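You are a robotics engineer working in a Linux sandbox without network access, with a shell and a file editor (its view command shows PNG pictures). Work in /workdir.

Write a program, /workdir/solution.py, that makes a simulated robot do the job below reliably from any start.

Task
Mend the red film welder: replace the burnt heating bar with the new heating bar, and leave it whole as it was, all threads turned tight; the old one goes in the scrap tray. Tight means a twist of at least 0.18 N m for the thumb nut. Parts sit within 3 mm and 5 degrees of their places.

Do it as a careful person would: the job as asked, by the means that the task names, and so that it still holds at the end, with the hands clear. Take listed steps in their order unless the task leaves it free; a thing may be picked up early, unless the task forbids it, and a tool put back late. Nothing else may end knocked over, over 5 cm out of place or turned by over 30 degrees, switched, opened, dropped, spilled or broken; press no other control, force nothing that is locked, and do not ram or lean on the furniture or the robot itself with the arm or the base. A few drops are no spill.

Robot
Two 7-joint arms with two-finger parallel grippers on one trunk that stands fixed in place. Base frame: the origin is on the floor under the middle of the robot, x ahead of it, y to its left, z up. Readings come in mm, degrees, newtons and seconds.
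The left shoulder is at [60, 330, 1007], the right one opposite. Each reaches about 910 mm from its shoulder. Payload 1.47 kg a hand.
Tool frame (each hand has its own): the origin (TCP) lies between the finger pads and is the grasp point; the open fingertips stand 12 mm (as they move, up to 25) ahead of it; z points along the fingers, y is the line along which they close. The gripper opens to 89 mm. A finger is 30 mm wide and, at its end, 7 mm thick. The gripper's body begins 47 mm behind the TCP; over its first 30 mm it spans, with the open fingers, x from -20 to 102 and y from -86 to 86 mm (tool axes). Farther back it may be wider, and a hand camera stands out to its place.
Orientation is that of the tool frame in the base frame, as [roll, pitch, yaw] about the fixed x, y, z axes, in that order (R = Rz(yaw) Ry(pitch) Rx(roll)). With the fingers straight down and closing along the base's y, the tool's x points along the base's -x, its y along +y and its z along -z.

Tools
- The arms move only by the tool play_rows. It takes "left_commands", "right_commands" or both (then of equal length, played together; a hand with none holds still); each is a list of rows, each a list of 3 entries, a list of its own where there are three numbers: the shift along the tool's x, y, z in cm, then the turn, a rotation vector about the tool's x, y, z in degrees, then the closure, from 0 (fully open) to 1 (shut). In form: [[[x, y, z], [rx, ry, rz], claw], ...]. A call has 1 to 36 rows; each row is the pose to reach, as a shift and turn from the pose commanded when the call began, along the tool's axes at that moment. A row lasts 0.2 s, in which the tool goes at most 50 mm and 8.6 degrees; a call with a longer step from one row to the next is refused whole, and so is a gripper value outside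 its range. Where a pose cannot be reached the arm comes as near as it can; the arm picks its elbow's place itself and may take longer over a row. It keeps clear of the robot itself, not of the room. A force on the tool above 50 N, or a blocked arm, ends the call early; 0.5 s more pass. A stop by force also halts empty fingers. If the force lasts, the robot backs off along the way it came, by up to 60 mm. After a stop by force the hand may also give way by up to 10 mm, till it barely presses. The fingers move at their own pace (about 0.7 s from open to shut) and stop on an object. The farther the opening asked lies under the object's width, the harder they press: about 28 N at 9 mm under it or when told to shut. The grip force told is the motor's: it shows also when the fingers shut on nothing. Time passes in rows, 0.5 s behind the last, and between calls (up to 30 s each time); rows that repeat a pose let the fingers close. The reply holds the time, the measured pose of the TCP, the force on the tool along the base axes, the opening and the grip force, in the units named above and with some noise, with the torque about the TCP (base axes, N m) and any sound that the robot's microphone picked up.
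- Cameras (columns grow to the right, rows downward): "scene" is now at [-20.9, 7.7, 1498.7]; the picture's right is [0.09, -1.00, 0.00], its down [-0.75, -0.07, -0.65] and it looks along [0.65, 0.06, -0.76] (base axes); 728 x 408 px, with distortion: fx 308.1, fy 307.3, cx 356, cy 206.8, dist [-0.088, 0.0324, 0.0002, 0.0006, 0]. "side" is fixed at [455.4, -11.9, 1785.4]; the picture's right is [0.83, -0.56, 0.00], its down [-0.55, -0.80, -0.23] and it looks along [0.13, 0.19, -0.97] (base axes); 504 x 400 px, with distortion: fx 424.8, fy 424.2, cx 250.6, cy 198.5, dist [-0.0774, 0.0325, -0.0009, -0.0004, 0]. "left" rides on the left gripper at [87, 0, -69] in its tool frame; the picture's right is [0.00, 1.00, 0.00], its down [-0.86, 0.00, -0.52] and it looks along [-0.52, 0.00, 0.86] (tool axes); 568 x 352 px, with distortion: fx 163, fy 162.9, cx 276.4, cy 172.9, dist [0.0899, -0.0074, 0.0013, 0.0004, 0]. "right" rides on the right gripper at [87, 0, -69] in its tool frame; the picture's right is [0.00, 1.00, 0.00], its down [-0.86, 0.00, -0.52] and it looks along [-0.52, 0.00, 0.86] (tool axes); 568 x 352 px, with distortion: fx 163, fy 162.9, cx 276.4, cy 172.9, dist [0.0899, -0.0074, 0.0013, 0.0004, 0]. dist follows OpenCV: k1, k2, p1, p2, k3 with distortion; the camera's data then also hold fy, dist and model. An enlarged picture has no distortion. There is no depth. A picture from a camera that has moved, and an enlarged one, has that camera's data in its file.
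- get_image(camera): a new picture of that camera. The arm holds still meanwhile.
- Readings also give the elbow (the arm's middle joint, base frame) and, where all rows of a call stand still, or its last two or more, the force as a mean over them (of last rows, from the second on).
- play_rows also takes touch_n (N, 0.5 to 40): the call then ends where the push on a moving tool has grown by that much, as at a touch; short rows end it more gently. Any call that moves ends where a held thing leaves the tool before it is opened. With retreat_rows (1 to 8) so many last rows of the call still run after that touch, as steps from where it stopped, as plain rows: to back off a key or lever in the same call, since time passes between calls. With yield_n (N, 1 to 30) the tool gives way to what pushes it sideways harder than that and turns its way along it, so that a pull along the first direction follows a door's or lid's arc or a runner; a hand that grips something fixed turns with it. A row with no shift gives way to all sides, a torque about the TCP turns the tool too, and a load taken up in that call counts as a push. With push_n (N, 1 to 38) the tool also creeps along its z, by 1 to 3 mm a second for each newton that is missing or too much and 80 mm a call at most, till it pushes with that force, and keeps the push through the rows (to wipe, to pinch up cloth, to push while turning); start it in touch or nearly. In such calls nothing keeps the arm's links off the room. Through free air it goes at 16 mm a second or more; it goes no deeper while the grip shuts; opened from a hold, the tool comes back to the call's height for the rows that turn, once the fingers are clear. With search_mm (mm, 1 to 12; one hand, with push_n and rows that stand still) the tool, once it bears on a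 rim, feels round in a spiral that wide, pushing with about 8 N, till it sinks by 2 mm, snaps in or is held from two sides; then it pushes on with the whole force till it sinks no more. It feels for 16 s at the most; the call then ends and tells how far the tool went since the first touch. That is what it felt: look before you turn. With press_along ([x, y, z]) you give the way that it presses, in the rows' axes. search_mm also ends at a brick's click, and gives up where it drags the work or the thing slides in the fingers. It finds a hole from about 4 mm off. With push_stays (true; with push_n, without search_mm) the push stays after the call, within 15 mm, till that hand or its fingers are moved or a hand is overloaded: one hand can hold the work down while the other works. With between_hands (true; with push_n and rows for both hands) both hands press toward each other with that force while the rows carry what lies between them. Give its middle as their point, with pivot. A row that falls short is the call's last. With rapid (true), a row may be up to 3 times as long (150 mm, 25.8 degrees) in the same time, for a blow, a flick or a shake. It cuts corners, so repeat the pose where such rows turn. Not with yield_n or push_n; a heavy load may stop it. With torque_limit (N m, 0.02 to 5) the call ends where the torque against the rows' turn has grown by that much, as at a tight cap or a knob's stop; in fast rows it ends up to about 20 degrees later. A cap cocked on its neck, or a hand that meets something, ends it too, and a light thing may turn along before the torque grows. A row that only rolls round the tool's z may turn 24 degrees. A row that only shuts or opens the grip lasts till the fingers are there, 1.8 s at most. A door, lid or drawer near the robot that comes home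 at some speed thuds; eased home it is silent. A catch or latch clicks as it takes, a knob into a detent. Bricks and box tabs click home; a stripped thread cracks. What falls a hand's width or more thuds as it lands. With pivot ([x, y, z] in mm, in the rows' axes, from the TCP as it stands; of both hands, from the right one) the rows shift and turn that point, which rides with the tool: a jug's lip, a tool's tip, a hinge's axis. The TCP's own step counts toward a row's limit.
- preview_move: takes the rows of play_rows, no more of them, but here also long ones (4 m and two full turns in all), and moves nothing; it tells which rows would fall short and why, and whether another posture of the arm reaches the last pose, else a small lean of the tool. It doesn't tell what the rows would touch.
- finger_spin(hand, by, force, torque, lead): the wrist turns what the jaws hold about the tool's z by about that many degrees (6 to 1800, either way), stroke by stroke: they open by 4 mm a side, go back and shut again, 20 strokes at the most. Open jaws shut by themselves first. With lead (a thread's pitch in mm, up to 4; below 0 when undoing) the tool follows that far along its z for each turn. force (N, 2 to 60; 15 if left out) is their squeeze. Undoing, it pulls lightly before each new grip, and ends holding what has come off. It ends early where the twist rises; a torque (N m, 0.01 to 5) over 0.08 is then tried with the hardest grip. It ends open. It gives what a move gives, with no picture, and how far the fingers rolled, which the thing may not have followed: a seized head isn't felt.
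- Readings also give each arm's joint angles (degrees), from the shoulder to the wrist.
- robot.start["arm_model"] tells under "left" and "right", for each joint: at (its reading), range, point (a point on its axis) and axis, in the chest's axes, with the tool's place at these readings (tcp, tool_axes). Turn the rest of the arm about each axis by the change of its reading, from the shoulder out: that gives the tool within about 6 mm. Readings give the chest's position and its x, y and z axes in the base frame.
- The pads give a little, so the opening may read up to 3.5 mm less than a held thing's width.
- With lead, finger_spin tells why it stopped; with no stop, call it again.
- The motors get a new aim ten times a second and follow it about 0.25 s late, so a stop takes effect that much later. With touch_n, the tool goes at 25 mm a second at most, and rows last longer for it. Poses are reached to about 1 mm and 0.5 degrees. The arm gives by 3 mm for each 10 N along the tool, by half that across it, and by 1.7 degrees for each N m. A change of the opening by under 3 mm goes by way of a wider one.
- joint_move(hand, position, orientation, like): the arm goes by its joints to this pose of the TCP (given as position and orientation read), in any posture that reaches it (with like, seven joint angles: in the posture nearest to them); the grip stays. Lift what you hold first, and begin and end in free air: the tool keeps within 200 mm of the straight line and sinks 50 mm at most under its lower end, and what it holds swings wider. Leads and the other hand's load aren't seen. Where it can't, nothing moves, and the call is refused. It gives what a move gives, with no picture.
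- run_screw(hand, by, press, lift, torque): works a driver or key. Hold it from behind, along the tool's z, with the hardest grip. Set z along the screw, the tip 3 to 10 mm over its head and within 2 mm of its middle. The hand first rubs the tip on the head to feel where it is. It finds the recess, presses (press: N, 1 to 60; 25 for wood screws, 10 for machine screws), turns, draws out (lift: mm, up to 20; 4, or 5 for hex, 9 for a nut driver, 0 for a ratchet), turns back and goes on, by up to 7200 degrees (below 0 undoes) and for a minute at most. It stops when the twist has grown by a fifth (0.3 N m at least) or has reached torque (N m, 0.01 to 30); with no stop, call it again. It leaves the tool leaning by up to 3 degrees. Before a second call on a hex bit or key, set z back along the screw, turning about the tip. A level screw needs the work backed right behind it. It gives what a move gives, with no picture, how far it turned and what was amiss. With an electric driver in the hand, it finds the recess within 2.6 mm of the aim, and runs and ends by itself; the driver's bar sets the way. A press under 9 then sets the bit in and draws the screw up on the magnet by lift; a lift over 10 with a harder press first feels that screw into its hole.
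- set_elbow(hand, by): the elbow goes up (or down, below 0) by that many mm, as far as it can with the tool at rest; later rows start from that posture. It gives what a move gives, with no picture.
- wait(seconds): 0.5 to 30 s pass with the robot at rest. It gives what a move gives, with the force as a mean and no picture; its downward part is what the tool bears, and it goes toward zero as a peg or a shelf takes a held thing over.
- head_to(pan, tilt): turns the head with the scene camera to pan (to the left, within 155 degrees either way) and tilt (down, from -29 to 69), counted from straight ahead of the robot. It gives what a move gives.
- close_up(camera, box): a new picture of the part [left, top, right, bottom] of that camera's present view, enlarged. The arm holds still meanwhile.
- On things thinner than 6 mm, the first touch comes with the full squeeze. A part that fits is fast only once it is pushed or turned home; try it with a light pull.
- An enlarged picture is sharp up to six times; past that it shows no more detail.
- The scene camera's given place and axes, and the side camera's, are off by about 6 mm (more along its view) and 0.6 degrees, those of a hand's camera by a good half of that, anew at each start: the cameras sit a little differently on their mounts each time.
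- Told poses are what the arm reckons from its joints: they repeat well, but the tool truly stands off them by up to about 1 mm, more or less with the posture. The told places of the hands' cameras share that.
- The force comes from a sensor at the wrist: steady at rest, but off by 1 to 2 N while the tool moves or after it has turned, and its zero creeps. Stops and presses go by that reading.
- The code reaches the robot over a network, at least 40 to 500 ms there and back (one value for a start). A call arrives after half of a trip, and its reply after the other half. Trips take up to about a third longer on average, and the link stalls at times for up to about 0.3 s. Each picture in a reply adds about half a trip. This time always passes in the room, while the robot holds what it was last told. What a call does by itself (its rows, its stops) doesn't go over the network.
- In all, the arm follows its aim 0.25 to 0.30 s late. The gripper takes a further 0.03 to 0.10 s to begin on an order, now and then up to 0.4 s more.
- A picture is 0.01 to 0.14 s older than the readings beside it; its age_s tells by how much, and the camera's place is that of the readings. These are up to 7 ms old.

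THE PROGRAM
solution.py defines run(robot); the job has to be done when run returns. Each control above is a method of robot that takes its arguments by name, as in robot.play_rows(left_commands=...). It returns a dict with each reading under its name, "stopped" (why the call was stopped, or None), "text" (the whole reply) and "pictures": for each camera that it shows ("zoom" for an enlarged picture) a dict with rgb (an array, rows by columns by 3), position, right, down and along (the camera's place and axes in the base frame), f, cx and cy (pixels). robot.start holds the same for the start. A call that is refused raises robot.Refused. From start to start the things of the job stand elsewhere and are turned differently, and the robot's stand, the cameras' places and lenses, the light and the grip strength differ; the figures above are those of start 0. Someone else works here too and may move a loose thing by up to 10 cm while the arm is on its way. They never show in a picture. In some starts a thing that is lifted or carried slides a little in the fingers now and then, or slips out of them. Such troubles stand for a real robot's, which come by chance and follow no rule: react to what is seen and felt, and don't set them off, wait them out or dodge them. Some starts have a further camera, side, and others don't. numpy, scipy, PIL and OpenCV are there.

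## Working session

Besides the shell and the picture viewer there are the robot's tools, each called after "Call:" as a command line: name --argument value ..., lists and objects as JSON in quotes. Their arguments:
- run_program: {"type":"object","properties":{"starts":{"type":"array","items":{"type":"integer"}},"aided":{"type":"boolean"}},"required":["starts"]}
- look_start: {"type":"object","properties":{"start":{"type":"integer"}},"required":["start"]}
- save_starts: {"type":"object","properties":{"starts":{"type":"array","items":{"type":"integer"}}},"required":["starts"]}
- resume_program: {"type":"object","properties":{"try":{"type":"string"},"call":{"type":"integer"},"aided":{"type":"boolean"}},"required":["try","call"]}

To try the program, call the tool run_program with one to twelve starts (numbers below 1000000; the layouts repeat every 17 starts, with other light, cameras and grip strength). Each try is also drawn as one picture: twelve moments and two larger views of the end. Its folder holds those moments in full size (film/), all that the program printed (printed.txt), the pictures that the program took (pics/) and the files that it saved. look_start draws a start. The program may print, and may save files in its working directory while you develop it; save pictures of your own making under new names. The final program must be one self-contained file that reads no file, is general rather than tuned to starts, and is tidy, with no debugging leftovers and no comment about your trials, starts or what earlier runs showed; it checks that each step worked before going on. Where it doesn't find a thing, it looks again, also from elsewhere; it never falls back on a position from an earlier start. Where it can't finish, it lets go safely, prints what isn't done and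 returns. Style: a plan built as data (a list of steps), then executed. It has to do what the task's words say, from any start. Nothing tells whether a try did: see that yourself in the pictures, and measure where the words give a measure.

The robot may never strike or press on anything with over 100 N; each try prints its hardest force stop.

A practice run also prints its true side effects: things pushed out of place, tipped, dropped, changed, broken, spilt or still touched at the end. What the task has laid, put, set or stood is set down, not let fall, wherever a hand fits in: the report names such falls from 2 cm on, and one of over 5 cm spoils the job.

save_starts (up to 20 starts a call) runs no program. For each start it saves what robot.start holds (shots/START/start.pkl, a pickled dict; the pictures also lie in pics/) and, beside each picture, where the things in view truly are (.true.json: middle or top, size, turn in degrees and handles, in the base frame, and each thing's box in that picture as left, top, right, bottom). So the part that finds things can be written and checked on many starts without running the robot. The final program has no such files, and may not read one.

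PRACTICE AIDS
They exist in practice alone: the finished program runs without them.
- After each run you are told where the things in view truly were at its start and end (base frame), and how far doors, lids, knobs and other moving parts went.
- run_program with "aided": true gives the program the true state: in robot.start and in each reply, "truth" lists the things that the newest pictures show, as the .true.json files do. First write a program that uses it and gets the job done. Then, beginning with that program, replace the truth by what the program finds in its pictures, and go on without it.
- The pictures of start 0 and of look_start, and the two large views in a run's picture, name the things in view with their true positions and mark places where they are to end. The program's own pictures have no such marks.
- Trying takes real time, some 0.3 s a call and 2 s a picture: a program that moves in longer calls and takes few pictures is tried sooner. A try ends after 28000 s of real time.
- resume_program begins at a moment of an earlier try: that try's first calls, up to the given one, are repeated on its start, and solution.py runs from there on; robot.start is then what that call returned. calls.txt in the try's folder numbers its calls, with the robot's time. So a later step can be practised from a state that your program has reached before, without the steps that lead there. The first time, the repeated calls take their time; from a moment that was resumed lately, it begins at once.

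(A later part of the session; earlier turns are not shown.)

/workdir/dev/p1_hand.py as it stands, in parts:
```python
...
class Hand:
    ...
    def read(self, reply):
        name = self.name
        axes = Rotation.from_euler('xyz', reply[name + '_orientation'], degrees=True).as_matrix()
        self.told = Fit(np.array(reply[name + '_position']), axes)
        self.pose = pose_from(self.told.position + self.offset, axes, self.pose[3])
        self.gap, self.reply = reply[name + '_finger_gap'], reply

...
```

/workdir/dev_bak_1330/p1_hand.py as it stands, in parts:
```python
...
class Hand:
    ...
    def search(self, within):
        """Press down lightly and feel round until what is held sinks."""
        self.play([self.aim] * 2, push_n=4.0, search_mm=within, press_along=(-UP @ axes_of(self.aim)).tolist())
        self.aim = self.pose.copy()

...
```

Call:
run_program --starts '[86,87,88,89,90,91,92,93,94,95,96,97]'

```text
start 86: the program ran to its end; ended at 766 s after 508 calls; force stops 0; side effects: none; picture: runs/031_start86/film.png
truly, at the start (base frame, mm): red film welder middle [623.0, -5.0, 785.0], turned -97.0 degrees; new heating bar middle [714.0, -244.0, 754.0], turned -88.0 degrees; bar cover middle [619.0, -35.0, 796.0], turned -97.0 degrees; thumb nut middle [631.0, 59.0, 807.0], turned -97.0 degrees; thumb nut middle [607.0, -129.0, 807.0], turned -97.0 degrees; burnt heating bar middle [619.0, -35.0, 788.0], turned -97.0 degrees; scrap tray top [559.0, 296.0, 744.0], turned -88.0 degrees; film welder arm middle [646.0, 181.0, 962.0], turned to 112.0 degrees (shut 0.0, open 112.0); scrap tray middle [559.0, 296.0, 752.0], turned -88.0 degrees; welder repair board middle [673.0, 40.0, 740.0], turned -88.0 degrees
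truly, at the end (base frame, mm): red film welder middle [623.0, -5.0, 785.0], turned -97.0 degrees; new heating bar middle [619.0, -34.0, 788.0], turned -97.0 degrees; bar cover middle [620.0, -36.0, 800.0], turned -97.0 degrees; thumb nut middle [631.0, 59.0, 808.0], turned -102.0 degrees; thumb nut middle [706.0, -116.0, 747.0], turned 32.0 degrees; burnt heating bar middle [557.0, 297.0, 748.0], turned -88.0 degrees; scrap tray top [559.0, 296.0, 744.0], turned -88.0 degrees; scrap tray middle [559.0, 296.0, 752.0], turned -88.0 degrees
truly, parts that move: film welder arm turns from 0 (shut) to 112 (open) degrees: 112 at the start, 112 to 112 on the way, 112 at the end
screw on the outer thumb nut: the welder is not where it was
screw on the outer thumb nut: the welder is not where it was
screw on the outer thumb nut: the welder is not where it was
screw on the outer thumb nut: the welder is not where it was
screw on the outer thumb nut: the welder is not where it was
screw on the outer thumb nut: the welder is not where it was
Not done: screw on the outer thumb nut; take the hands clear
t=766

start 87: the program ran to its end; ended at 909 s after 374 calls; force stops 0; side effects: none; picture: runs/031_start87/film.png
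truly, at the start (base frame, mm): red film welder middle [741.0, 171.0, 785.0], turned -76.0 degrees; new heating bar middle [705.0, -103.0, 754.0], turned -92.0 degrees; bar cover middle [748.0, 142.0, 796.0], turned -76.0 degrees; thumb nut middle [726.0, 235.0, 807.0], turned -76.0 degrees; thumb nut middle [770.0, 50.0, 807.0], turned -76.0 degrees; burnt heating bar middle [748.0, 142.0, 788.0], turned -76.0 degrees; scrap tray top [586.0, 445.0, 744.0], turned -92.0 degrees; film welder arm middle [697.0, 354.0, 962.0], turned to 112.0 degrees (shut 0.0, open 112.0); scrap tray middle [586.0, 445.0, 752.0], turned -92.0 degrees
truly, at the end (base frame, mm): red film welder middle [741.0, 171.0, 785.0], turned -76.0 degrees; new heating bar middle [748.0, 141.0, 788.0], turned -77.0 degrees; bar cover middle [748.0, 141.0, 796.0], turned -77.0 degrees; thumb nut middle [725.0, 234.0, 807.0], turned -46.0 degrees; thumb nut middle [770.0, 49.0, 807.0], turned 12.0 degrees; burnt heating bar middle [583.0, 445.0, 748.0], turned 88.0 degrees; scrap tray top [586.0, 445.0, 744.0], turned -92.0 degrees; scrap tray middle [586.0, 445.0, 752.0], turned -92.0 degrees; film welder arm middle [697.0, 353.0, 962.0], turned to 112.0 degrees (shut 0.0, open 112.0)
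truly, parts that move: film welder arm turns from 0 (shut) to 112 (open) degrees: 112 at the start, 112 to 112 on the way, 112 at the end
The welder is mended.
t=909

start 88: the program ran to its end; ended at 1081 s after 417 calls; force stops 0; side effects: none; picture: runs/031_start88/film.png
truly, at the start (base frame, mm): red film welder middle [721.0, 186.0, 785.0], turned -79.0 degrees; new heating bar middle [722.0, -192.0, 754.0], turned -89.0 degrees; bar cover middle [727.0, 156.0, 796.0], turned -79.0 degrees; thumb nut middle [710.0, 250.0, 807.0], turned -79.0 degrees; thumb nut middle [744.0, 63.0, 807.0], turned -79.0 degrees; burnt heating bar middle [727.0, 156.0, 788.0], turned -79.0 degrees; scrap tray top [574.0, 349.0, 744.0], turned -89.0 degrees; film welder arm middle [687.0, 371.0, 962.0], turned to 112.0 degrees (shut 0.0, open 112.0); scrap tray middle [574.0, 349.0, 752.0], turned -89.0 degrees
truly, at the end (base frame, mm): red film welder middle [720.0, 186.0, 785.0], turned -80.0 degrees; new heating bar middle [725.0, 156.0, 788.0], turned -80.0 degrees; bar cover middle [725.0, 156.0, 796.0], turned -80.0 degrees; thumb nut middle [708.0, 250.0, 807.0], turned 131.0 degrees; thumb nut middle [741.0, 63.0, 807.0], turned -50.0 degrees; burnt heating bar middle [572.0, 349.0, 748.0], turned 91.0 degrees; scrap tray top [574.0, 349.0, 744.0], turned -89.0 degrees; film welder arm middle [687.0, 371.0, 962.0], turned to 112.0 degrees (shut 0.0, open 112.0); scrap tray middle [574.0, 349.0, 752.0], turned -89.0 degrees
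truly, parts that move: film welder arm turns from 0 (shut) to 112 (open) degrees: 112 at the start, 112 to 112 on the way, 112 at the end
The welder is mended.
t=1081

start 89: the program ran to its end; ended at 1627 s after 687 calls; force stops 0; side effects: burnt bar broken; burnt bar was dropped, not set down; picture: runs/031_start89/film.png
truly, at the start (base frame, mm): red film welder middle [701.0, -124.0, 785.0], turned -76.0 degrees; new heating bar middle [812.0, -356.0, 754.0], turned -89.0 degrees; bar cover middle [709.0, -153.0, 796.0], turned -76.0 degrees; thumb nut middle [685.0, -61.0, 807.0], turned -76.0 degrees; thumb nut middle [732.0, -245.0, 807.0], turned -76.0 degrees; burnt heating bar middle [709.0, -153.0, 788.0], turned -76.0 degrees; scrap tray top [666.0, 186.0, 744.0], turned -89.0 degrees; film welder arm middle [655.0, 58.0, 962.0], turned to 112.0 degrees (shut 0.0, open 112.0); scrap tray middle [666.0, 186.0, 752.0], turned -89.0 degrees; welder repair board middle [776.0, -72.0, 740.0], turned -89.0 degrees
truly, at the end (base frame, mm): red film welder middle [702.0, -124.0, 785.0], turned -76.0 degrees; new heating bar middle [812.0, -356.0, 754.0], turned -89.0 degrees; bar cover middle [662.0, -373.0, 754.0], turned -89.0 degrees; thumb nut middle [726.0, -370.0, 747.0], turned 31.0 degrees; thumb nut middle [726.0, -471.0, 747.0], turned -29.0 degrees; burnt heating bar middle [-1351.0, -7550.0, -59996.0], turned -88.0 degrees; scrap tray top [666.0, 186.0, 744.0], turned -89.0 degrees
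truly, parts that move: film welder arm turns from 0 (shut) to 112 (open) degrees: 112 at the start, 112 to 112 on the way, 112 at the end
put the burnt heating bar in the scrap tray: the burnt heating bar slipped out of the fingers
put the burnt heating bar in the scrap tray: the burnt heating bar is not to be seen
put the burnt heating bar in the scrap tray: the burnt heating bar is not to be seen
put the burnt heating bar in the scrap tray: the burnt heating bar is not to be seen
put the burnt heating bar in the scrap tray: the burnt heating bar is not to be seen
put the burnt heating bar in the scrap tray: the burnt heating bar is not to be seen
Not done: put the burnt heating bar in the scrap tray; fit the new heating bar; fit the bar cover; screw on the thumb nut at the hinge; screw on the outer thumb nut; take the hands clear
t=1627

start 90: the program ran to its end; ended at 753 s after 345 calls; force stops 0; side effects: none; picture: runs/031_start90/film.png
truly, at the start (base frame, mm): red film welder middle [720.0, 140.0, 785.0], turned -109.0 degrees; new heating bar middle [710.0, -202.0, 754.0], turned -91.0 degrees; bar cover middle [710.0, 112.0, 796.0], turned -109.0 degrees; thumb nut middle [741.0, 201.0, 807.0], turned -109.0 degrees; thumb nut middle [679.0, 22.0, 807.0], turned -109.0 degrees; burnt heating bar middle [710.0, 112.0, 788.0], turned -109.0 degrees; scrap tray top [586.0, 346.0, 744.0], turned -91.0 degrees; film welder arm middle [782.0, 317.0, 962.0], turned to 112.0 degrees (shut 0.0, open 112.0); scrap tray middle [586.0, 346.0, 752.0], turned -91.0 degrees; welder repair board middle [686.0, 84.0, 740.0], turned -91.0 degrees
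truly, at the end (base frame, mm): red film welder middle [720.0, 139.0, 785.0], turned -109.0 degrees; new heating bar middle [710.0, 111.0, 788.0], turned -110.0 degrees; bar cover middle [710.0, 111.0, 796.0], turned -109.0 degrees; thumb nut middle [742.0, 201.0, 807.0], turned -51.0 degrees; thumb nut middle [678.0, 21.0, 807.0], turned -142.0 degrees; burnt heating bar middle [585.0, 344.0, 748.0], turned -92.0 degrees; scrap tray top [586.0, 346.0, 744.0], turned -91.0 degrees; scrap tray middle [586.0, 346.0, 752.0], turned -91.0 degrees
truly, parts that move: film welder arm turns from 0 (shut) to 112 (open) degrees: 112 at the start, 112 to 112 on the way, 112 at the end
The welder is mended.
t=753

start 91: the program ran to its end; ended at 846 s after 374 calls; force stops 0; side effects: none; picture: runs/031_start91/film.png
truly, at the start (base frame, mm): red film welder middle [720.0, 234.0, 785.0], turned -102.0 degrees; new heating bar middle [727.0, -174.0, 754.0], turned -91.0 degrees; bar cover middle [713.0, 205.0, 796.0], turned -102.0 degrees; thumb nut middle [734.0, 298.0, 807.0], turned -102.0 degrees; thumb nut middle [693.0, 112.0, 807.0], turned -102.0 degrees; burnt heating bar middle [713.0, 205.0, 788.0], turned -102.0 degrees; scrap tray top [598.0, 372.0, 744.0], turned -91.0 degrees; scrap tray middle [598.0, 372.0, 752.0], turned -91.0 degrees; film welder arm middle [760.0, 417.0, 962.0], turned to 112.0 degrees (shut 0.0, open 112.0)
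truly, at the end (base frame, mm): red film welder middle [718.0, 234.0, 785.0], turned -102.0 degrees; new heating bar middle [711.0, 204.0, 788.0], turned -102.0 degrees; bar cover middle [712.0, 205.0, 796.0], turned -102.0 degrees; thumb nut middle [732.0, 298.0, 807.0], turned -103.0 degrees; thumb nut middle [691.0, 112.0, 807.0], turned -12.0 degrees; burnt heating bar middle [596.0, 371.0, 748.0], turned -91.0 degrees; scrap tray top [598.0, 372.0, 744.0], turned -91.0 degrees; scrap tray middle [598.0, 372.0, 752.0], turned -91.0 degrees
truly, parts that move: film welder arm turns from 0 (shut) to 112 (open) degrees: 112 at the start, 112 to 112 on the way, 112 at the end
The welder is mended.
t=846

start 92: the program ran to its end; ended at 928 s after 403 calls; force stops 0; side effects: none; picture: runs/031_start92/film.png
truly, at the start (base frame, mm): red film welder middle [720.0, 126.0, 785.0], turned -89.0 degrees; new heating bar middle [724.0, -229.0, 754.0], turned -90.0 degrees; bar cover middle [720.0, 96.0, 796.0], turned -89.0 degrees; thumb nut middle [719.0, 191.0, 807.0], turned -89.0 degrees; thumb nut middle [722.0, 1.0, 807.0], turned -89.0 degrees; burnt heating bar middle [720.0, 96.0, 788.0], turned -89.0 degrees; scrap tray top [585.0, 315.0, 744.0], turned -90.0 degrees; film welder arm middle [717.0, 314.0, 962.0], turned to 112.0 degrees (shut 0.0, open 112.0); scrap tray middle [585.0, 315.0, 752.0], turned -90.0 degrees
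truly, at the end (base frame, mm): red film welder middle [718.0, 126.0, 785.0], turned -90.0 degrees; new heating bar middle [718.0, 97.0, 788.0], turned -90.0 degrees; bar cover middle [719.0, 97.0, 796.0], turned -89.0 degrees; thumb nut middle [718.0, 191.0, 807.0], turned -29.0 degrees; thumb nut middle [719.0, 1.0, 807.0], turned 90.0 degrees; burnt heating bar middle [582.0, 316.0, 748.0], turned -90.0 degrees; scrap tray top [585.0, 315.0, 744.0], turned -90.0 degrees
truly, parts that move: film welder arm turns from 0 (shut) to 112 (open) degrees: 112 at the start, 112 to 112 on the way, 112 at the end
The welder is mended.
t=928

start 93: the program ran to its end; ended at 755 s after 347 calls; force stops 0; side effects: none; picture: runs/031_start93/film.png
truly, at the start (base frame, mm): red film welder middle [721.0, 182.0, 785.0], turned -94.0 degrees; new heating bar middle [719.0, -177.0, 754.0], turned -88.0 degrees; bar cover middle [718.0, 152.0, 796.0], turned -94.0 degrees; thumb nut middle [726.0, 247.0, 807.0], turned -94.0 degrees; thumb nut middle [711.0, 57.0, 807.0], turned -94.0 degrees; burnt heating bar middle [718.0, 152.0, 788.0], turned -94.0 degrees; scrap tray top [567.0, 363.0, 744.0], turned -88.0 degrees; scrap tray middle [567.0, 363.0, 752.0], turned -88.0 degrees; film welder arm middle [735.0, 369.0, 962.0], turned to 112.0 degrees (shut 0.0, open 112.0); welder repair board middle [680.0, 107.0, 740.0], turned -88.0 degrees
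truly, at the end (base frame, mm): red film welder middle [719.0, 182.0, 785.0], turned -95.0 degrees; new heating bar middle [716.0, 151.0, 788.0], turned -95.0 degrees; bar cover middle [716.0, 152.0, 796.0], turned -95.0 degrees; thumb nut middle [724.0, 247.0, 807.0], turned -64.0 degrees; thumb nut middle [709.0, 58.0, 807.0], turned -5.0 degrees; burnt heating bar middle [564.0, 363.0, 748.0], turned 91.0 degrees; scrap tray top [567.0, 363.0, 744.0], turned -88.0 degrees; scrap tray middle [567.0, 363.0, 752.0], turned -88.0 degrees
truly, parts that move: film welder arm turns from 0 (shut) to 112 (open) degrees: 112 at the start, 112 to 112 on the way, 112 at the end
The welder is mended.
t=755

start 94: the program ran to its end; ended at 716 s after 337 calls; force stops 0; side effects: none; picture: runs/031_start94/film.png
truly, at the start (base frame, mm): red film welder middle [467.0, -360.0, 785.0], turned -136.0 degrees; new heating bar middle [409.0, -613.0, 754.0], turned -133.0 degrees; bar cover middle [445.0, -381.0, 796.0], turned -136.0 degrees; thumb nut middle [514.0, -315.0, 807.0], turned -136.0 degrees; thumb nut middle [377.0, -446.0, 807.0], turned -136.0 degrees; burnt heating bar middle [445.0, -381.0, 788.0], turned -136.0 degrees; scrap tray top [706.0, -370.0, 744.0], turned 48.0 degrees; film welder arm middle [603.0, -230.0, 962.0], turned to 112.0 degrees (shut 0.0, open 112.0); welder repair board middle [579.0, -383.0, 740.0], turned -133.0 degrees
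truly, at the end (base frame, mm): red film welder middle [466.0, -360.0, 785.0], turned -137.0 degrees; new heating bar middle [444.0, -381.0, 788.0], turned -136.0 degrees; bar cover middle [445.0, -381.0, 796.0], turned -137.0 degrees; thumb nut middle [513.0, -315.0, 807.0], turned -47.0 degrees; thumb nut middle [375.0, -446.0, 807.0], turned -47.0 degrees; burnt heating bar middle [704.0, -369.0, 748.0], turned -132.0 degrees; scrap tray top [706.0, -370.0, 744.0], turned 48.0 degrees; film welder arm middle [602.0, -231.0, 962.0], turned to 112.0 degrees (shut 0.0, open 112.0); welder repair board middle [580.0, -383.0, 740.0], turned -133.0 degrees
truly, parts that move: film welder arm turns from 0 (shut) to 112 (open) degrees: 112 at the start, 112 to 112 on the way, 112 at the end
The welder is mended.
t=716

start 95: the program ran to its end; ended at 1111 s after 454 calls; force stops 0; side effects: none; picture: runs/031_start95/film.png
truly, at the start (base frame, mm): red film welder middle [723.0, 130.0, 785.0], turned -72.0 degrees; new heating bar middle [691.0, -252.0, 754.0], turned -92.0 degrees; bar cover middle [732.0, 101.0, 796.0], turned -72.0 degrees; thumb nut middle [703.0, 191.0, 807.0], turned -72.0 degrees; thumb nut middle [761.0, 10.0, 807.0], turned -72.0 degrees; burnt heating bar middle [732.0, 101.0, 788.0], turned -72.0 degrees; scrap tray top [573.0, 297.0, 744.0], turned -92.0 degrees; film welder arm middle [666.0, 308.0, 962.0], turned to 112.0 degrees (shut 0.0, open 112.0); scrap tray middle [573.0, 297.0, 752.0], turned -92.0 degrees
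truly, at the end (base frame, mm): red film welder middle [724.0, 129.0, 785.0], turned -72.0 degrees; new heating bar middle [734.0, 100.0, 788.0], turned -73.0 degrees; bar cover middle [733.0, 101.0, 796.0], turned -72.0 degrees; thumb nut middle [704.0, 191.0, 807.0], turned 19.0 degrees; thumb nut middle [762.0, 10.0, 807.0], turned -71.0 degrees; burnt heating bar middle [571.0, 296.0, 748.0], turned -93.0 degrees; scrap tray top [573.0, 297.0, 744.0], turned -92.0 degrees; film welder arm middle [667.0, 308.0, 962.0], turned to 112.0 degrees (shut 0.0, open 112.0)
truly, parts that move: film welder arm turns from 0 (shut) to 112 (open) degrees: 112 at the start, 112 to 112 on the way, 112 at the end
The welder is mended.
t=1111

start 96: the program ran to its end; ended at 1016 s after 374 calls; force stops 0; side effects: none; picture: runs/031_start96/film.png
truly, at the start (base frame, mm): red film welder middle [735.0, 152.0, 785.0], turned -93.0 degrees; new heating bar middle [731.0, -149.0, 754.0], turned -89.0 degrees; bar cover middle [733.0, 122.0, 796.0], turned -93.0 degrees; thumb nut middle [738.0, 217.0, 807.0], turned -93.0 degrees; thumb nut middle [729.0, 27.0, 807.0], turned -93.0 degrees; burnt heating bar middle [733.0, 122.0, 788.0], turned -93.0 degrees; scrap tray top [620.0, 263.0, 744.0], turned 94.0 degrees; film welder arm middle [745.0, 339.0, 962.0], turned to 112.0 degrees (shut 0.0, open 112.0); scrap tray middle [620.0, 263.0, 752.0], turned 94.0 degrees; welder repair board middle [694.0, 136.0, 740.0], turned -89.0 degrees
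truly, at the end (base frame, mm): red film welder middle [735.0, 151.0, 785.0], turned -93.0 degrees; new heating bar middle [733.0, 121.0, 788.0], turned -93.0 degrees; bar cover middle [733.0, 121.0, 796.0], turned -93.0 degrees; thumb nut middle [738.0, 216.0, 807.0], turned -95.0 degrees; thumb nut middle [728.0, 26.0, 807.0], turned 88.0 degrees; burnt heating bar middle [618.0, 264.0, 748.0], turned -87.0 degrees; scrap tray top [620.0, 263.0, 744.0], turned 94.0 degrees
truly, parts that move: film welder arm turns from 0 (shut) to 112 (open) degrees: 112 at the start, 112 to 112 on the way, 112 at the end
The welder is mended.
t=1016

start 97: the program ran to its end; ended at 1016 s after 407 calls; force stops 0; side effects: none; picture: runs/031_start97/film.png
truly, at the start (base frame, mm): red film welder middle [681.0, 67.0, 785.0], turned -87.0 degrees; new heating bar middle [701.0, -273.0, 754.0], turned -92.0 degrees; bar cover middle [682.0, 37.0, 796.0], turned -87.0 degrees; thumb nut middle [677.0, 132.0, 807.0], turned -87.0 degrees; thumb nut middle [688.0, -57.0, 807.0], turned -87.0 degrees; burnt heating bar middle [682.0, 37.0, 788.0], turned -87.0 degrees; scrap tray top [582.0, 275.0, 744.0], turned -92.0 degrees; film welder arm middle [670.0, 255.0, 962.0], turned to 112.0 degrees (shut 0.0, open 112.0); scrap tray middle [582.0, 275.0, 752.0], turned -92.0 degrees; welder repair board middle [679.0, 12.0, 740.0], turned -92.0 degrees
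truly, at the end (base frame, mm): red film welder middle [681.0, 68.0, 785.0], turned -87.0 degrees; new heating bar middle [683.0, 38.0, 788.0], turned -87.0 degrees; bar cover middle [683.0, 38.0, 796.0], turned -87.0 degrees; thumb nut middle [677.0, 132.0, 807.0], turned -60.0 degrees; thumb nut middle [688.0, -57.0, 807.0], turned -88.0 degrees; burnt heating bar middle [580.0, 279.0, 748.0], turned -93.0 degrees; scrap tray top [582.0, 275.0, 744.0], turned -92.0 degrees; film welder arm middle [670.0, 255.0, 962.0], turned to 112.0 degrees (shut 0.0, open 112.0)
truly, parts that move: film welder arm turns from 0 (shut) to 112 (open) degrees: 112 at the start, 112 to 112 on the way, 112 at the end
take off the bar cover: the bar cover slipped out of the fingers
fit the new heating bar: the new heating bar has to be taken hold of anew
The welder is mended.
t=1016
```

```bash
cd /workdir; cat tt.sh slips.sh; ./slips.sh 031_start{86,87,88,89,90,91,92,93,94,95,96,97} | cut -c1-200 | head -50
```

```text
#!/bin/sh
# tt.sh RUN PATTERN [lines] [skip]: compact trace from a pattern on, without plain moves
awk -v s="$2" 'index($0,s){on=1} on' runs/$1/trace.txt | grep -v "${T:-truth}\|< look_from\|< fetch\|> look_from\| find \[\|search_part\|> measure_in_space\|< measure_in_space\|measure_lying\|sightings\| camera \[\|< measure_anew" | sed 's/  */ /g; s/ t0.0 s0.00\/0.00//g; s/ s0.00\/0.00//g; s/Fit//g; s/\[ /[/g; s/ \]/]/g; s/stopped in row/row/; s/ T \[.*\] *$//; s/thumb nut at the hinge/inner/g; s/outer thumb nut/outer/g; s/ heating bar//g; s/\[left, right\], .*\] ->/->/; s/, .press_along.*}/}/' | grep -v " c[0-9]* [lr] n[0-9]* \[" | cut -c1-150 | tail -n +${4:-1} | head -${3:-60}
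#!/bin/sh
cd /workdir; for r in "$@"; do python3 - $r <<'X'
import sys,re
L=open(f'runs/{sys.argv[1]}/trace.txt').read().split('\n')
for i,l in enumerate(L):
    if 'left the tool' in l:
        j=max(k for k in range(i) if '> lift' in L[k]); name=re.search(r'lift \[\w+, ([^,]*)',L[j])[1]
        p0=[re.search(r'(\[[^\]]*\]) \[',x)[1] for x in L[j-4:j] if re.search(r' c\d+ ',x)][-1:]
        key='nut' if 'nut' in name else name
        tr=[x.split('truth')[1] for x in L[i+1:i+12] if 'truth' in x and key in x][:2]
        print(sys.argv[1],name,'lift at',L[j].split()[0],p0,'| stop',l.split()[0],re.search(r'n\d+',l)[0],re.search(r'(\[[^\]]*\]) \[',l)[1],re.search(r'row \d+',l)[0],'|',tr)
X
done
031_start89 burnt heating bar lift at 396.9 ['[622.5, -174.6, 770.2]'] | stop 406.0 n22 [554.0, 105.9, 867.5] row 14 | []
031_start97 bar cover lift at 343.5 ['[682.1, 36.4, 818.1]'] | stop 355.0 n1 [568.3, -36.1, 806.5] row 1 | []
```

View /workdir/runs/031_start89/film.png

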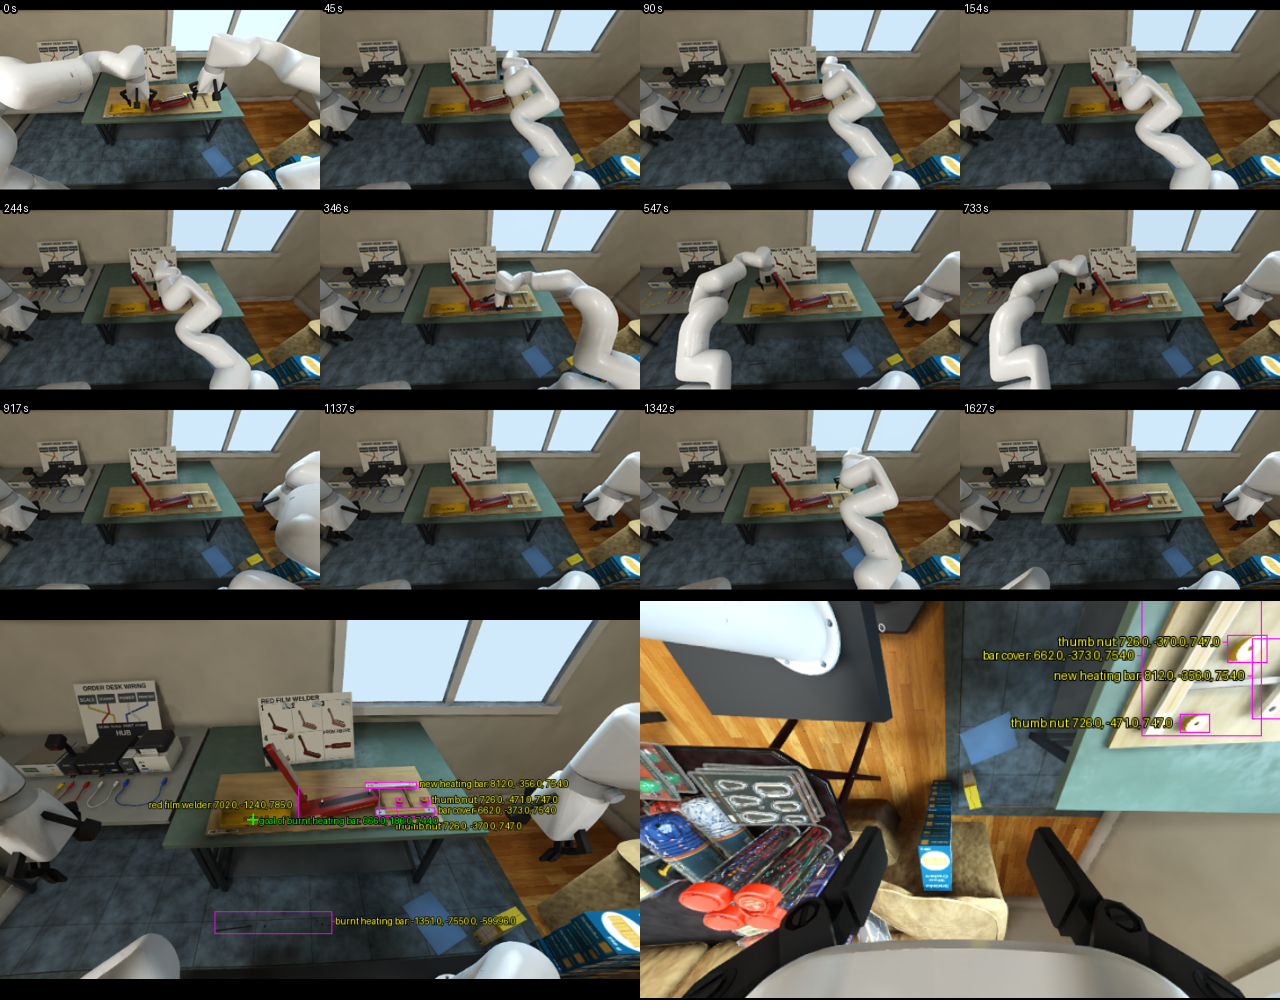

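View /workdir/runs/031_start86/film.png

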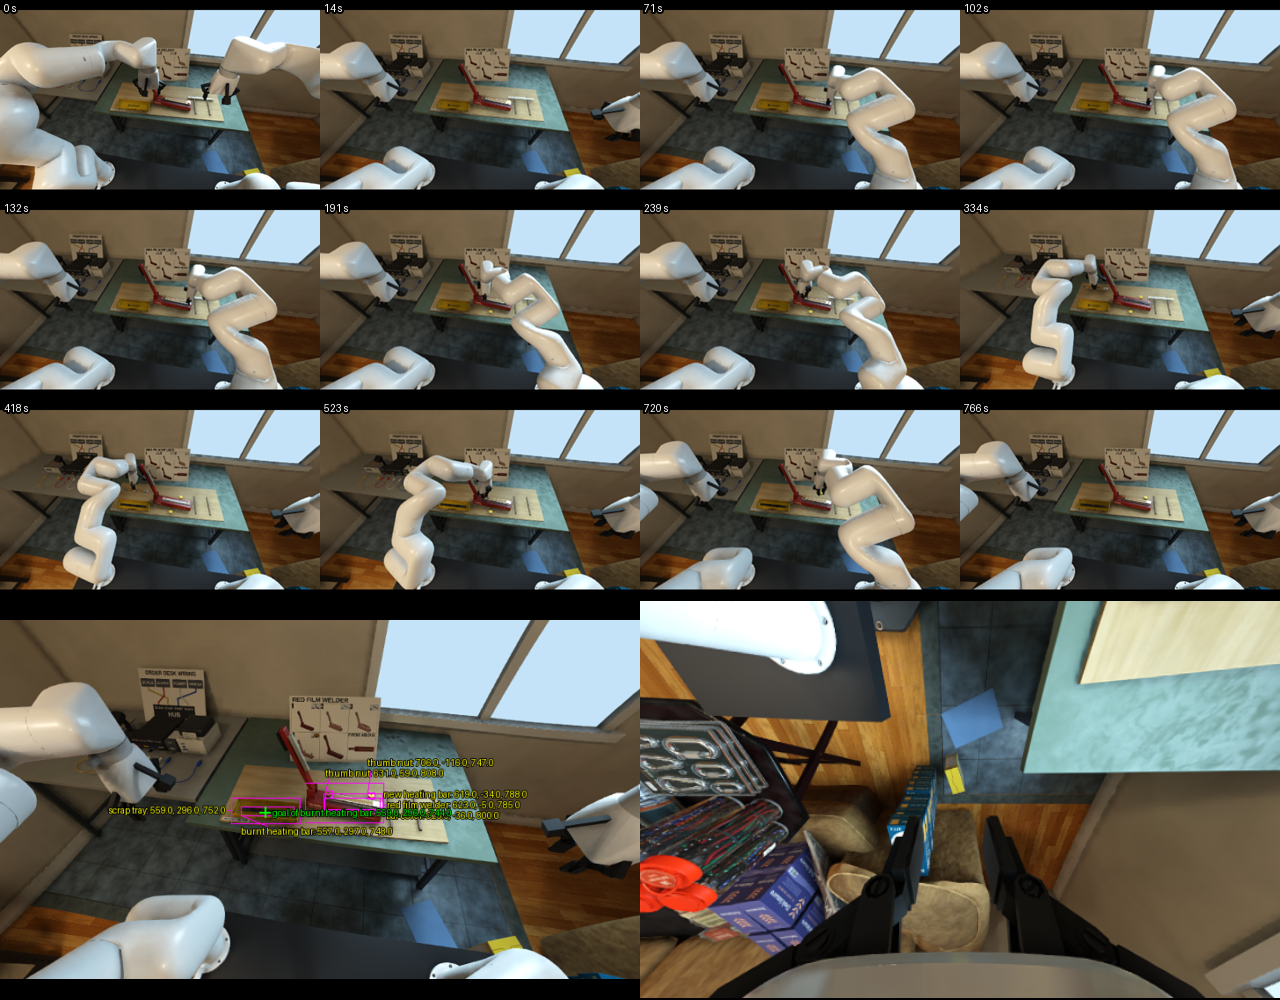

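```bash
cd /workdir && grep -n "" runs/031_start89/trace.txt | awk -F: '$2+0>385 && $2+0<408' | cut -c1-210 | head -40; echo; grep -n "fit_on_studs \[bar cover" runs/031_start86/trace.txt | head
```

```text
299:  390.0         c166 l n13  [621.1, -175.1, 809.0] [-179.8, -20.2, -89.2] g60.0/0 F [0.3, -0.2, 1.2] T [0.04, 0.05, -0.01]   J [22, 66, 34, 54, -18, 53, -46]
300:  390.0         > measure_lying [left, burnt heating bar, 12]
301:  390.0           #36 find [., ., Fit([ 624.52 -272.73  748.  ] y-89.1 t0.0 s0.00/0.00), 12] -> Fit([ 624.8  -273.03  747.5 ] y-89.1 t0.0 s0.93/1.00) 
302:  390.0           #37 find [., ., Fit([621.42 -82.76 748.  ] y90.9 t0.0 s0.00/0.00), 12] -> Fit([621.55 -83.17 746.84] y91.0 t0.0 s0.85/1.00) 
303:  390.0       sightings [Fit([ 623.18 -178.3   747.34] y-89.0 t0.0 s0.00/0.00), 0.28]
304:  390.0         < measure_lying  -> Fit([ 623.2  -178.56  748.  ] y-89.0 t0.0 s0.00/0.00) 
305:  390.0       < locate_part  -> True 
306:  390.0       > take [left, burnt heating bar, [ 623.15 -175.65  769.42  -89.01   20.      0.  ], 34]
307:  392.1         c169 l n2  [622.4, -175.1, 809.6] [-179.8, -20.2, -89.2] g34.0/0 F [-0.1, -0.4, 1.1] T [0.06, -0.01, 0.02]   J [22, 66, 34, 53, -18, 54, -46]
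308:  394.6         c170 l n9 {'touch_n': 6.0} [622.3, -175.1, 769.4] [-180.0, -19.9, -89.1] g34.0/0 F [0.3, -0.4, 0.5] T [0.06, 0.05, -0.02]   J [23, 70, 33, 52, -18, 51, -47]
309:  396.9         c171 l n2  [622.5, -174.6, 770.2] [-180.0, -20.0, -89.1] g18.1/28 F [0.29, -0.1, 1.24] T [-0.09, 0.04, -0.05]   J [22, 70, 33, 52, -18, 51, -47]
310:  396.9       > lift [left, burnt heating bar, Fit([-4.59  0.   21.13] y-0.0 t160.0 s0.00/0.00)]
311:  399.2         c172 l n8  [622.4, -174.8, 801.0] [180.0, -19.9, -89.1] g18.1/28 F [-0.2, -0.3, -0.8] T [0.03, -0.02, 0.02]   J [22, 67, 33, 52, -18, 54, -46]
312:  400.9         c173 l n1  [622.2, -174.8, 809.3] [180.0, -19.9, -89.1] g18.1/28 F [0.3, -0.4, -0.6] T [0.05, 0.04, -0.01]   J [22, 66, 34, 52, -18, 54, -46]
313:  400.9     < pick  -> True 
314:  400.9   < fetch  -> left cpu 19.8
315:  400.9   > set_down [left, options]
316:  400.9     > place_for [left, options]
317:  400.9     < place_for  -> [[666.72 187.8  773.42 -88.63  20.     0.  ], Fit([666.79 184.89 752.  ] y-88.6 t0.0 s0.00/0.00)] 
318:  406.0     c174 l n22  [554.0, 105.9, 867.5] [-180.0, -19.6, -88.8] g0.0/22 F [1.3, 1.3, 1.1] T [-0.04, 0.13, -0.01] STOP stopped in row 14 (left hand): the held thing left the tool; the comma heard: crash
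319:  406.0   ! set_down the burnt heating bar slipped out of the fingers
320:  406.0 ! scrap the burnt heating bar slipped out of the fingers
321:  406.0 > recover []
322:  407.6   c175 l n2  [551.9, 104.3, 866.8] [179.9, -19.8, -88.6] g36.9/0 F [0.42, -0.18, 0.1] T [0.02, 0.06, -0.03]   J [-31, 26, 53, 117, -3, 40, -68]

354:  412.2 > fit_on_studs [bar cover]
```

```bash
cd /workdir && awk '/fit_on_studs \[bar cover/{on=1} on' runs/031_start86/trace.txt | sed 's/  */ /g' | cut -c1-220 | sed -n 18,75p
```

```text
 423.2 > lift [left, bar cover, Fit([ 0. 0. 17.8] y0.0 t180.0 s0.00/0.00)]
 425.5 c202 l n8 [734.5, 329.2, 797.3] [180.0, -0.1, -88.2] g26.0/27 F [-0.2, 0.1, -0.7] T [-0.02, -0.03, -0.01] J [9, 53, -15, 68, 13, 61, -95]
 426.3 c203 l n1 [733.8, 329.0, 805.2] [179.9, -0.1, -88.2] g26.0/28 F [0.3, 0.1, -1.0] T [0.0, 0.05, 0.0] J [9, 52, -15, 68, 13, 62, -95]
 426.3 < pick -> True 
 426.3 < fetch -> left 
 426.3 > locate_welder [left, [thumb nut at the hinge, outer thumb nut], [618.46 -36.59 854.8 -97.16 0. 0. ]]
 433.3 c204 l n23 [579.4, -31.7, 879.8] [180.0, -0.2, -52.0] g26.0/28 F [-0.3, 0.1, -0.7] T [0.0, -0.05, 0.01] J [43, 37, -11, 81, 8, 63, -21]
 433.3 > sight_welder [left, [thumb nut at the hinge, outer thumb nut], Fit([618.46 -36.59 0. ] y-97.2 t0.0 s0.00/0.00), 5, [20 20 1 0 0 5]]
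 433.3 #47 find [., ., Fit([630.3 57.67 811. ] y82.8 t0.0 s0.00/0.00), 5] -> Fit([629.88 60.05 810.74] y83.0 t0.0 s0.81/1.00) 
 433.3 #48 find [., ., Fit([ 606.61 -130.85 811. ] y-97.2 t0.0 s0.00/0.00), 5] -> Fit([ 606.33 -129.51 810.75] y-97.2 t0.0 s0.86/0.92) 
 433.3 sightings [Fit([618.17 -35.06 0.43] y-97.1 t0.0 s0.00/0.00), 0.01]
 433.3 < sight_welder -> True 
 433.3 > measure_held [left]
 433.3 sightings [Fit([577.89 -31.13 860.21] y-51.9 t1.2 s0.00/0.00), 0.05]
 433.3 HELD bar change [-1. -0.2 -2. ] t1.4 err None tilt 1.2/None
 438.3 c209 l n7 [619.3, -35.1, 855.3] [179.8, -1.4, -97.0] g26.0/28 F [0.1, 0.0, -0.8] T [0.01, 0.0, -0.02] J [35, 46, -4, 69, 4, 65, -66]
 439.7 c210 l n4 [619.0, -35.3, 841.1] [179.8, -1.4, -96.9] g26.0/28 F [-0.2, -0.1, -0.6] T [0.02, -0.04, -0.01] J [35, 47, -4, 70, 4, 63, -66]
 439.7 > slide_on [left, [618.31 -35.57 819.86 -97.11 1.45 0. ]]
 444.9 c211 l n25 {'touch_n': 3.0} [619.2, -35.5, 822.3] [-179.7, -1.9, -97.0] g26.0/28 F [0.0, 0.0, -0.1] T [-0.02, -0.01, 0.0] STOP stopped in row 23 (left hand): the force on the tool changed by as muc J [35, 47, -3, 
 444.9 > measure_held [left]
 444.9 sightings [Fit([618.74 -35.87 804.25] y-97.0 t1.3 s0.00/0.00), 0.03]
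 444.9 HELD bar change [0.7 0.1 1.9] t0.9 err None tilt 1.3/None
 444.9 < slide_on -> True cpu 1.7
 444.9 > release [left, Fit([618.17 -35.06 800. ] y-97.0 t1.3 s0.00/0.00)]
 448.2 c214 l n2 [619.3, -35.6, 822.3] [-179.9, -1.3, -97.0] g38.0/0 F [-0.01, -0.01, -0.04] T [0.0, 0.0, 0.0] J [35, 48, -3, 71, 4, 60, -66]
 449.4 c215 l n3 [619.1, -35.3, 862.1] [-179.9, -1.3, -97.0] g38.0/0 F [-0.2, 0.0, -0.3] T [0.01, -0.03, 0.01] J [35, 45, -3, 69, 4, 65, -66]
 449.4 STEP 8 call 215
 449.4 > screw_on [thumb nut at the hinge]
 449.4 > fit_on_studs [thumb nut at the hinge]
 449.4 > fetch [thumb nut at the hinge, .]
 449.4 < plan_fetch [thumb nut at the hinge, [left, right], [[Fit([629.88 59.21 820. ] y-97.1 t0.0 s0.00/0.00), 0.00], [Fit([629.88 59.21 820. ] y82.9 t0.0 s0.00/0.00), 150.00]]] -> Carry(21 right hold Fit([-0. 0. 12.8] 
 449.4 > pick [right, thumb nut at the hinge, Fit([-0. 0. 12.8] y15.0 t180.0 s0.00/0.00)]
 449.4 > locate_part [right, thumb nut at the hinge, [702.48 -76.85 806.8 -13.2 0. 0. ]]
 452.4 c216 l n11 [302.9, 479.4, 1064.2] [-180.0, 0.4, -90.4] g38.0/0 F [-0.2, -0.1, -0.2] T [0.02, -0.04, 0.0] J [10, -45, -27, 133, -19, 88, -100]
 456.3 c217 r n12 [701.6, -75.9, 805.6] [179.9, -0.1, -13.1] g60.0/0 F [1.3, 0.3, -0.4] T [-0.04, 0.18, -0.02] J [38, 60, -32, 59, 30, 68, 22]
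 456.3 > measure_lying [right, thumb nut at the hinge, 12]
 456.3 #49 find [., ., Fit([702.48 -76.85 754. ] y-28.2 t0.0 s0.00/0.00), 12] -> Fit([703.14 -76.38 754.39] y-27.9 t0.0 s0.88/1.00) 
 456.3 < measure_lying -> Fit([702.88 -76.31 754. ] y-27.9 t0.0 s0.00/0.00) 
 456.3 < locate_part -> True 
 456.3 > take [right, thumb nut at the hinge, [702.88 -76.31 766.8 -12.89 -0. 0. ], 44]
 458.5 c219 r n2 [703.6, -75.7, 806.0] [179.9, 0.0, -13.1] g44.1/0 F [1.1, 0.2, -0.6] T [-0.01, 0.16, -0.02] J [38, 60, -32, 58, 29, 69, 22]
 460.7 c220 r n8 {'touch_n': 6.0} [702.6, -75.0, 766.2] [179.9, 0.0, -13.1] g44.1/0 F [0.1, 0.4, 0.0] T [-0.06, 0.01, 0.0] J [39, 64, -33, 58, 32, 66, 21]
 462.0 c221 r n2 [702.8, -74.9, 766.6] [179.9, -0.1, -13.1] g26.8/28 F [0.18, 0.18, 0.19] T [-0.02, 0.03, 0.01] J [39, 64, -33, 58, 32, 66, 21]
 462.0 > lift [right, thumb nut at the hinge, Fit([-0. 0. 12.8] y15.0 t180.0 s0.00/0.00)]
 464.2 c222 r n8 [702.6, -74.9, 798.3] [179.9, 0.0, -13.1] g26.8/28 F [0.0, 0.3, -0.5] T [-0.04, 0.0, -0.01] J [39, 61, -33, 58, 31, 68, 22]
 465.1 c223 r n1 [702.6, -75.0, 806.2] [179.9, -0.1, -13.1] g26.8/28 F [0.1, 0.5, -0.6] T [-0.07, 0.01, 0.0] J [39, 61, -33, 58, 31, 69, 22]
 465.1 < pick -> True 
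 465.1 < fetch -> right 
 465.1 > locate_welder [right, [thumb nut at the hinge], [629.88 59.21 855.8 37.92 0. 0. ]]
 468.4 c224 r n11 [601.2, 63.8, 856.1] [180.0, 0.0, 17.7] g26.8/28 F [-0.1, 0.2, -0.3] T [-0.03, -0.01, 0.01] J [54, 50, -30, 66, 24, 69, 7]
 468.4 > sight_welder [right, [thumb nut at the hinge], Fit([618.17 -35.06 0. ] y-97.1 t0.0 s0.00/0.00), 5, [20 20 0 0 0 0]]
 468.4 #50 find [., ., Fit([629.88 59.21 811. ] y82.9 t0.0 s0.00/0.00), 5] -> Fit([628.39 56.87 807.7 ] y83.1 t0.0 s0.71/1.00) 
 468.4 sightings [Fit([618.17 -36.5 0. ] y-97.1 t0.0 s0.00/0.00), 0.00]
 468.4 < sight_welder -> True 
 468.4 > measure_held [right]
 468.4 sightings [Fit([601.16 62.25 843.26] y2.6 t0.0 s0.00/0.00), 0.02]
 468.4 HELD thumb change [ 0.1 -0.3 -0.3] t0.0 err None tilt 0.0/None
 471.1 c227 r n4 [630.0, 59.5, 852.9] [-179.9, 0.1, 38.0] g26.8/28 F [-0.5, 0.3, -0.1] T [-0.05, -0.08, 0.01] J [47, 56, -25, 56, 22, 73, -12]
```

```bash
cd /workdir && ./py <<'E'
import re,glob
for f in sorted(glob.glob('runs/0[23][0189]_*/trace.txt')):
    L=open(f).read().split('\n');out=[]
    for i,l in enumerate(L):
        if '> slide_on' in l:
            j=next((k for k in range(i,len(L)) if 'slide_on' in L[k] and k>i),None)
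            if j is None: continue
            seg=L[i:j+1]
            if not any('HELD bar' in s or 'HELD new' in s for s in seg): continue
            z0=float(re.search(r'\[\w+, \[\s*\S+\s+\S+\s+(\S+)',l)[1])
            cs=[s for s in seg if re.search(r' c\d+ ',s)]
            z=float(re.search(r'\[[-\d.]+, [-\d.]+, ([-\d.]+)\]',cs[-1])[1])
            sg=[s for s in seg if 'sightings' in s]
            m=re.search(r'Fit\(\[\s*\S+\s+\S+\s+([\d.]+)\s*\] y\S+ t(\S+)',sg[-1]) if sg else None
            nom=800 if any('HELD bar' in s for s in seg) else 792
            out.append('%s n%d dz%.1f m%.1f t%s %s'%('C' if nom==800 else 'B',len(cs),z-z0,float(m[1])-nom if m else -99,m[2] if m else '', 'ok' if 'True' in L[j] else 'NO'))
    if out: print(f[5:16],' | '.join(out))
E
```

```text
021_start22 B n3 dz0.3 m1.4 t0.6 ok | C n3 dz2.7 m1.8 t0.2 ok
021_start25 B n1 dz2.2 m1.9 t0.3 ok | C n1 dz0.5 m-0.2 t0.2 ok
021_start26 B n1 dz-0.2 m-0.5 t0.2 ok
021_start28 B n1 dz1.0 m1.3 t0.1 ok | C n1 dz0.1 m0.1 t0.2 ok
021_start33 B n1 dz1.1 m4.3 t1.9 ok | C n3 dz1.0 m-0.2 t4.1 ok
028_start36 B n3 dz2.4 m2.7 t11.4 ok | C n1 dz7.5 m7.5 t0.3 ok
028_start41 B n1 dz0.1 m-0.6 t0.2 ok | C n1 dz7.0 m7.5 t0.7 ok
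028_start42 B n1 dz0.4 m0.4 t0.2 ok | C n1 dz0.3 m1.4 t0.6 ok
028_start43 B n1 dz-0.0 m4.5 t2.3 ok
028_start45 B n1 dz1.6 m-4.8 t4.2 ok | C n3 dz0.1 m0.1 t0.5 ok
028_start47 B n1 dz0.1 m4.4 t2.2 ok | C n1 dz-1.1 m-0.1 t0.2 ok
028_start50 B n3 dz1.5 m-99.0 t ok | C n1 dz-1.1 m-1.3 t0.0 ok
029_start52 B n1 dz-1.5 m-1.4 t0.5 ok | C n1 dz-0.0 m2.6 t1.1 ok
029_start53 B n1 dz0.8 m-0.3 t0.3 ok | C n1 dz2.1 m-99.0 t ok
029_start54 B n1 dz0.7 m0.3 t0.2 ok | C n1 dz1.6 m0.2 t0.4 ok
029_start56 B n1 dz-0.5 m-2.1 t3.2 ok | C n1 dz0.0 m0.8 t6.8 ok
029_start60 B n3 dz0.3 m3.9 t2.2 ok | C n1 dz-0.9 m1.2 t0.7 ok
029_start61 B n1 dz2.1 m1.1 t0.0 ok | C n1 dz0.8 m-6.1 t3.4 ok
029_start62 B n1 dz0.3 m-6.7 t4.2 ok | C n1 dz6.2 m4.9 t1.1 ok
029_start63 B n1 dz0.9 m1.1 t0.4 ok | C n1 dz-1.1 m-0.1 t0.1 ok
029_start64 B n1 dz-0.7 m-9.0 t5.0 ok | C n1 dz-0.8 m-1.0 t0.3 ok
030_start69 B n1 dz0.3 m0.1 t0.2 ok | C n1 dz-0.1 m0.4 t7.5 ok
030_start74 B n1 dz1.3 m1.3 t0.2 ok | C n1 dz-0.7 m-0.3 t0.2 ok
030_start75 B n1 dz0.1 m-1.0 t8.8 ok | C n1 dz1.4 m0.5 t9.1 ok
030_start79 B n1 dz1.1 m1.1 t0.3 ok | C n1 dz3.3 m2.8 t0.4 ok
030_start81 B n1 dz0.8 m0.3 t0.3 ok | C n1 dz0.2 m0.1 t0.1 ok
030_start84 B n1 dz2.4 m3.9 t6.3 ok | C n1 dz0.1 m2.5 t1.1 ok
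030_start85 B n1 dz-0.1 m0.0 t0.1 ok | C n1 dz7.1 m7.8 t1.8 ok
031_start86 B n1 dz0.8 m2.3 t5.9 ok | C n1 dz2.4 m4.2 t1.3 ok
031_start87 B n1 dz0.8 m0.2 t0.1 ok | C n1 dz0.8 m1.9 t3.6 ok
031_start88 B n1 dz0.6 m-4.1 t4.7 ok | C n1 dz7.3 m7.2 t0.1 ok
031_start90 B n1 dz0.8 m-6.9 t6.3 ok | C n1 dz0.3 m0.4 t0.3 ok
031_start91 B n1 dz0.9 m-0.0 t0.5 ok | C n1 dz0.5 m-0.7 t0.4 ok
031_start92 B n1 dz0.6 m0.9 t0.2 ok | C n1 dz-0.1 m-0.6 t0.3 ok
031_start93 B n3 dz-3.1 m-3.7 t6.3 ok | C n1 dz-0.6 m0.6 t0.5 ok
031_start94 B n1 dz-0.5 m0.4 t6.1 ok | C n1 dz0.9 m2.9 t2.5 ok
031_start95 B n1 dz1.1 m-0.2 t0.2 ok | C n1 dz0.4 m-1.0 t0.3 ok
031_start96 B n1 dz0.6 m-1.4 t1.7 ok | C n1 dz0.1 m-1.3 t7.4 ok
031_start97 B n1 dz0.9 m2.0 t0.2 ok | C n1 dz-0.0 m0.1 t0.2 ok
```

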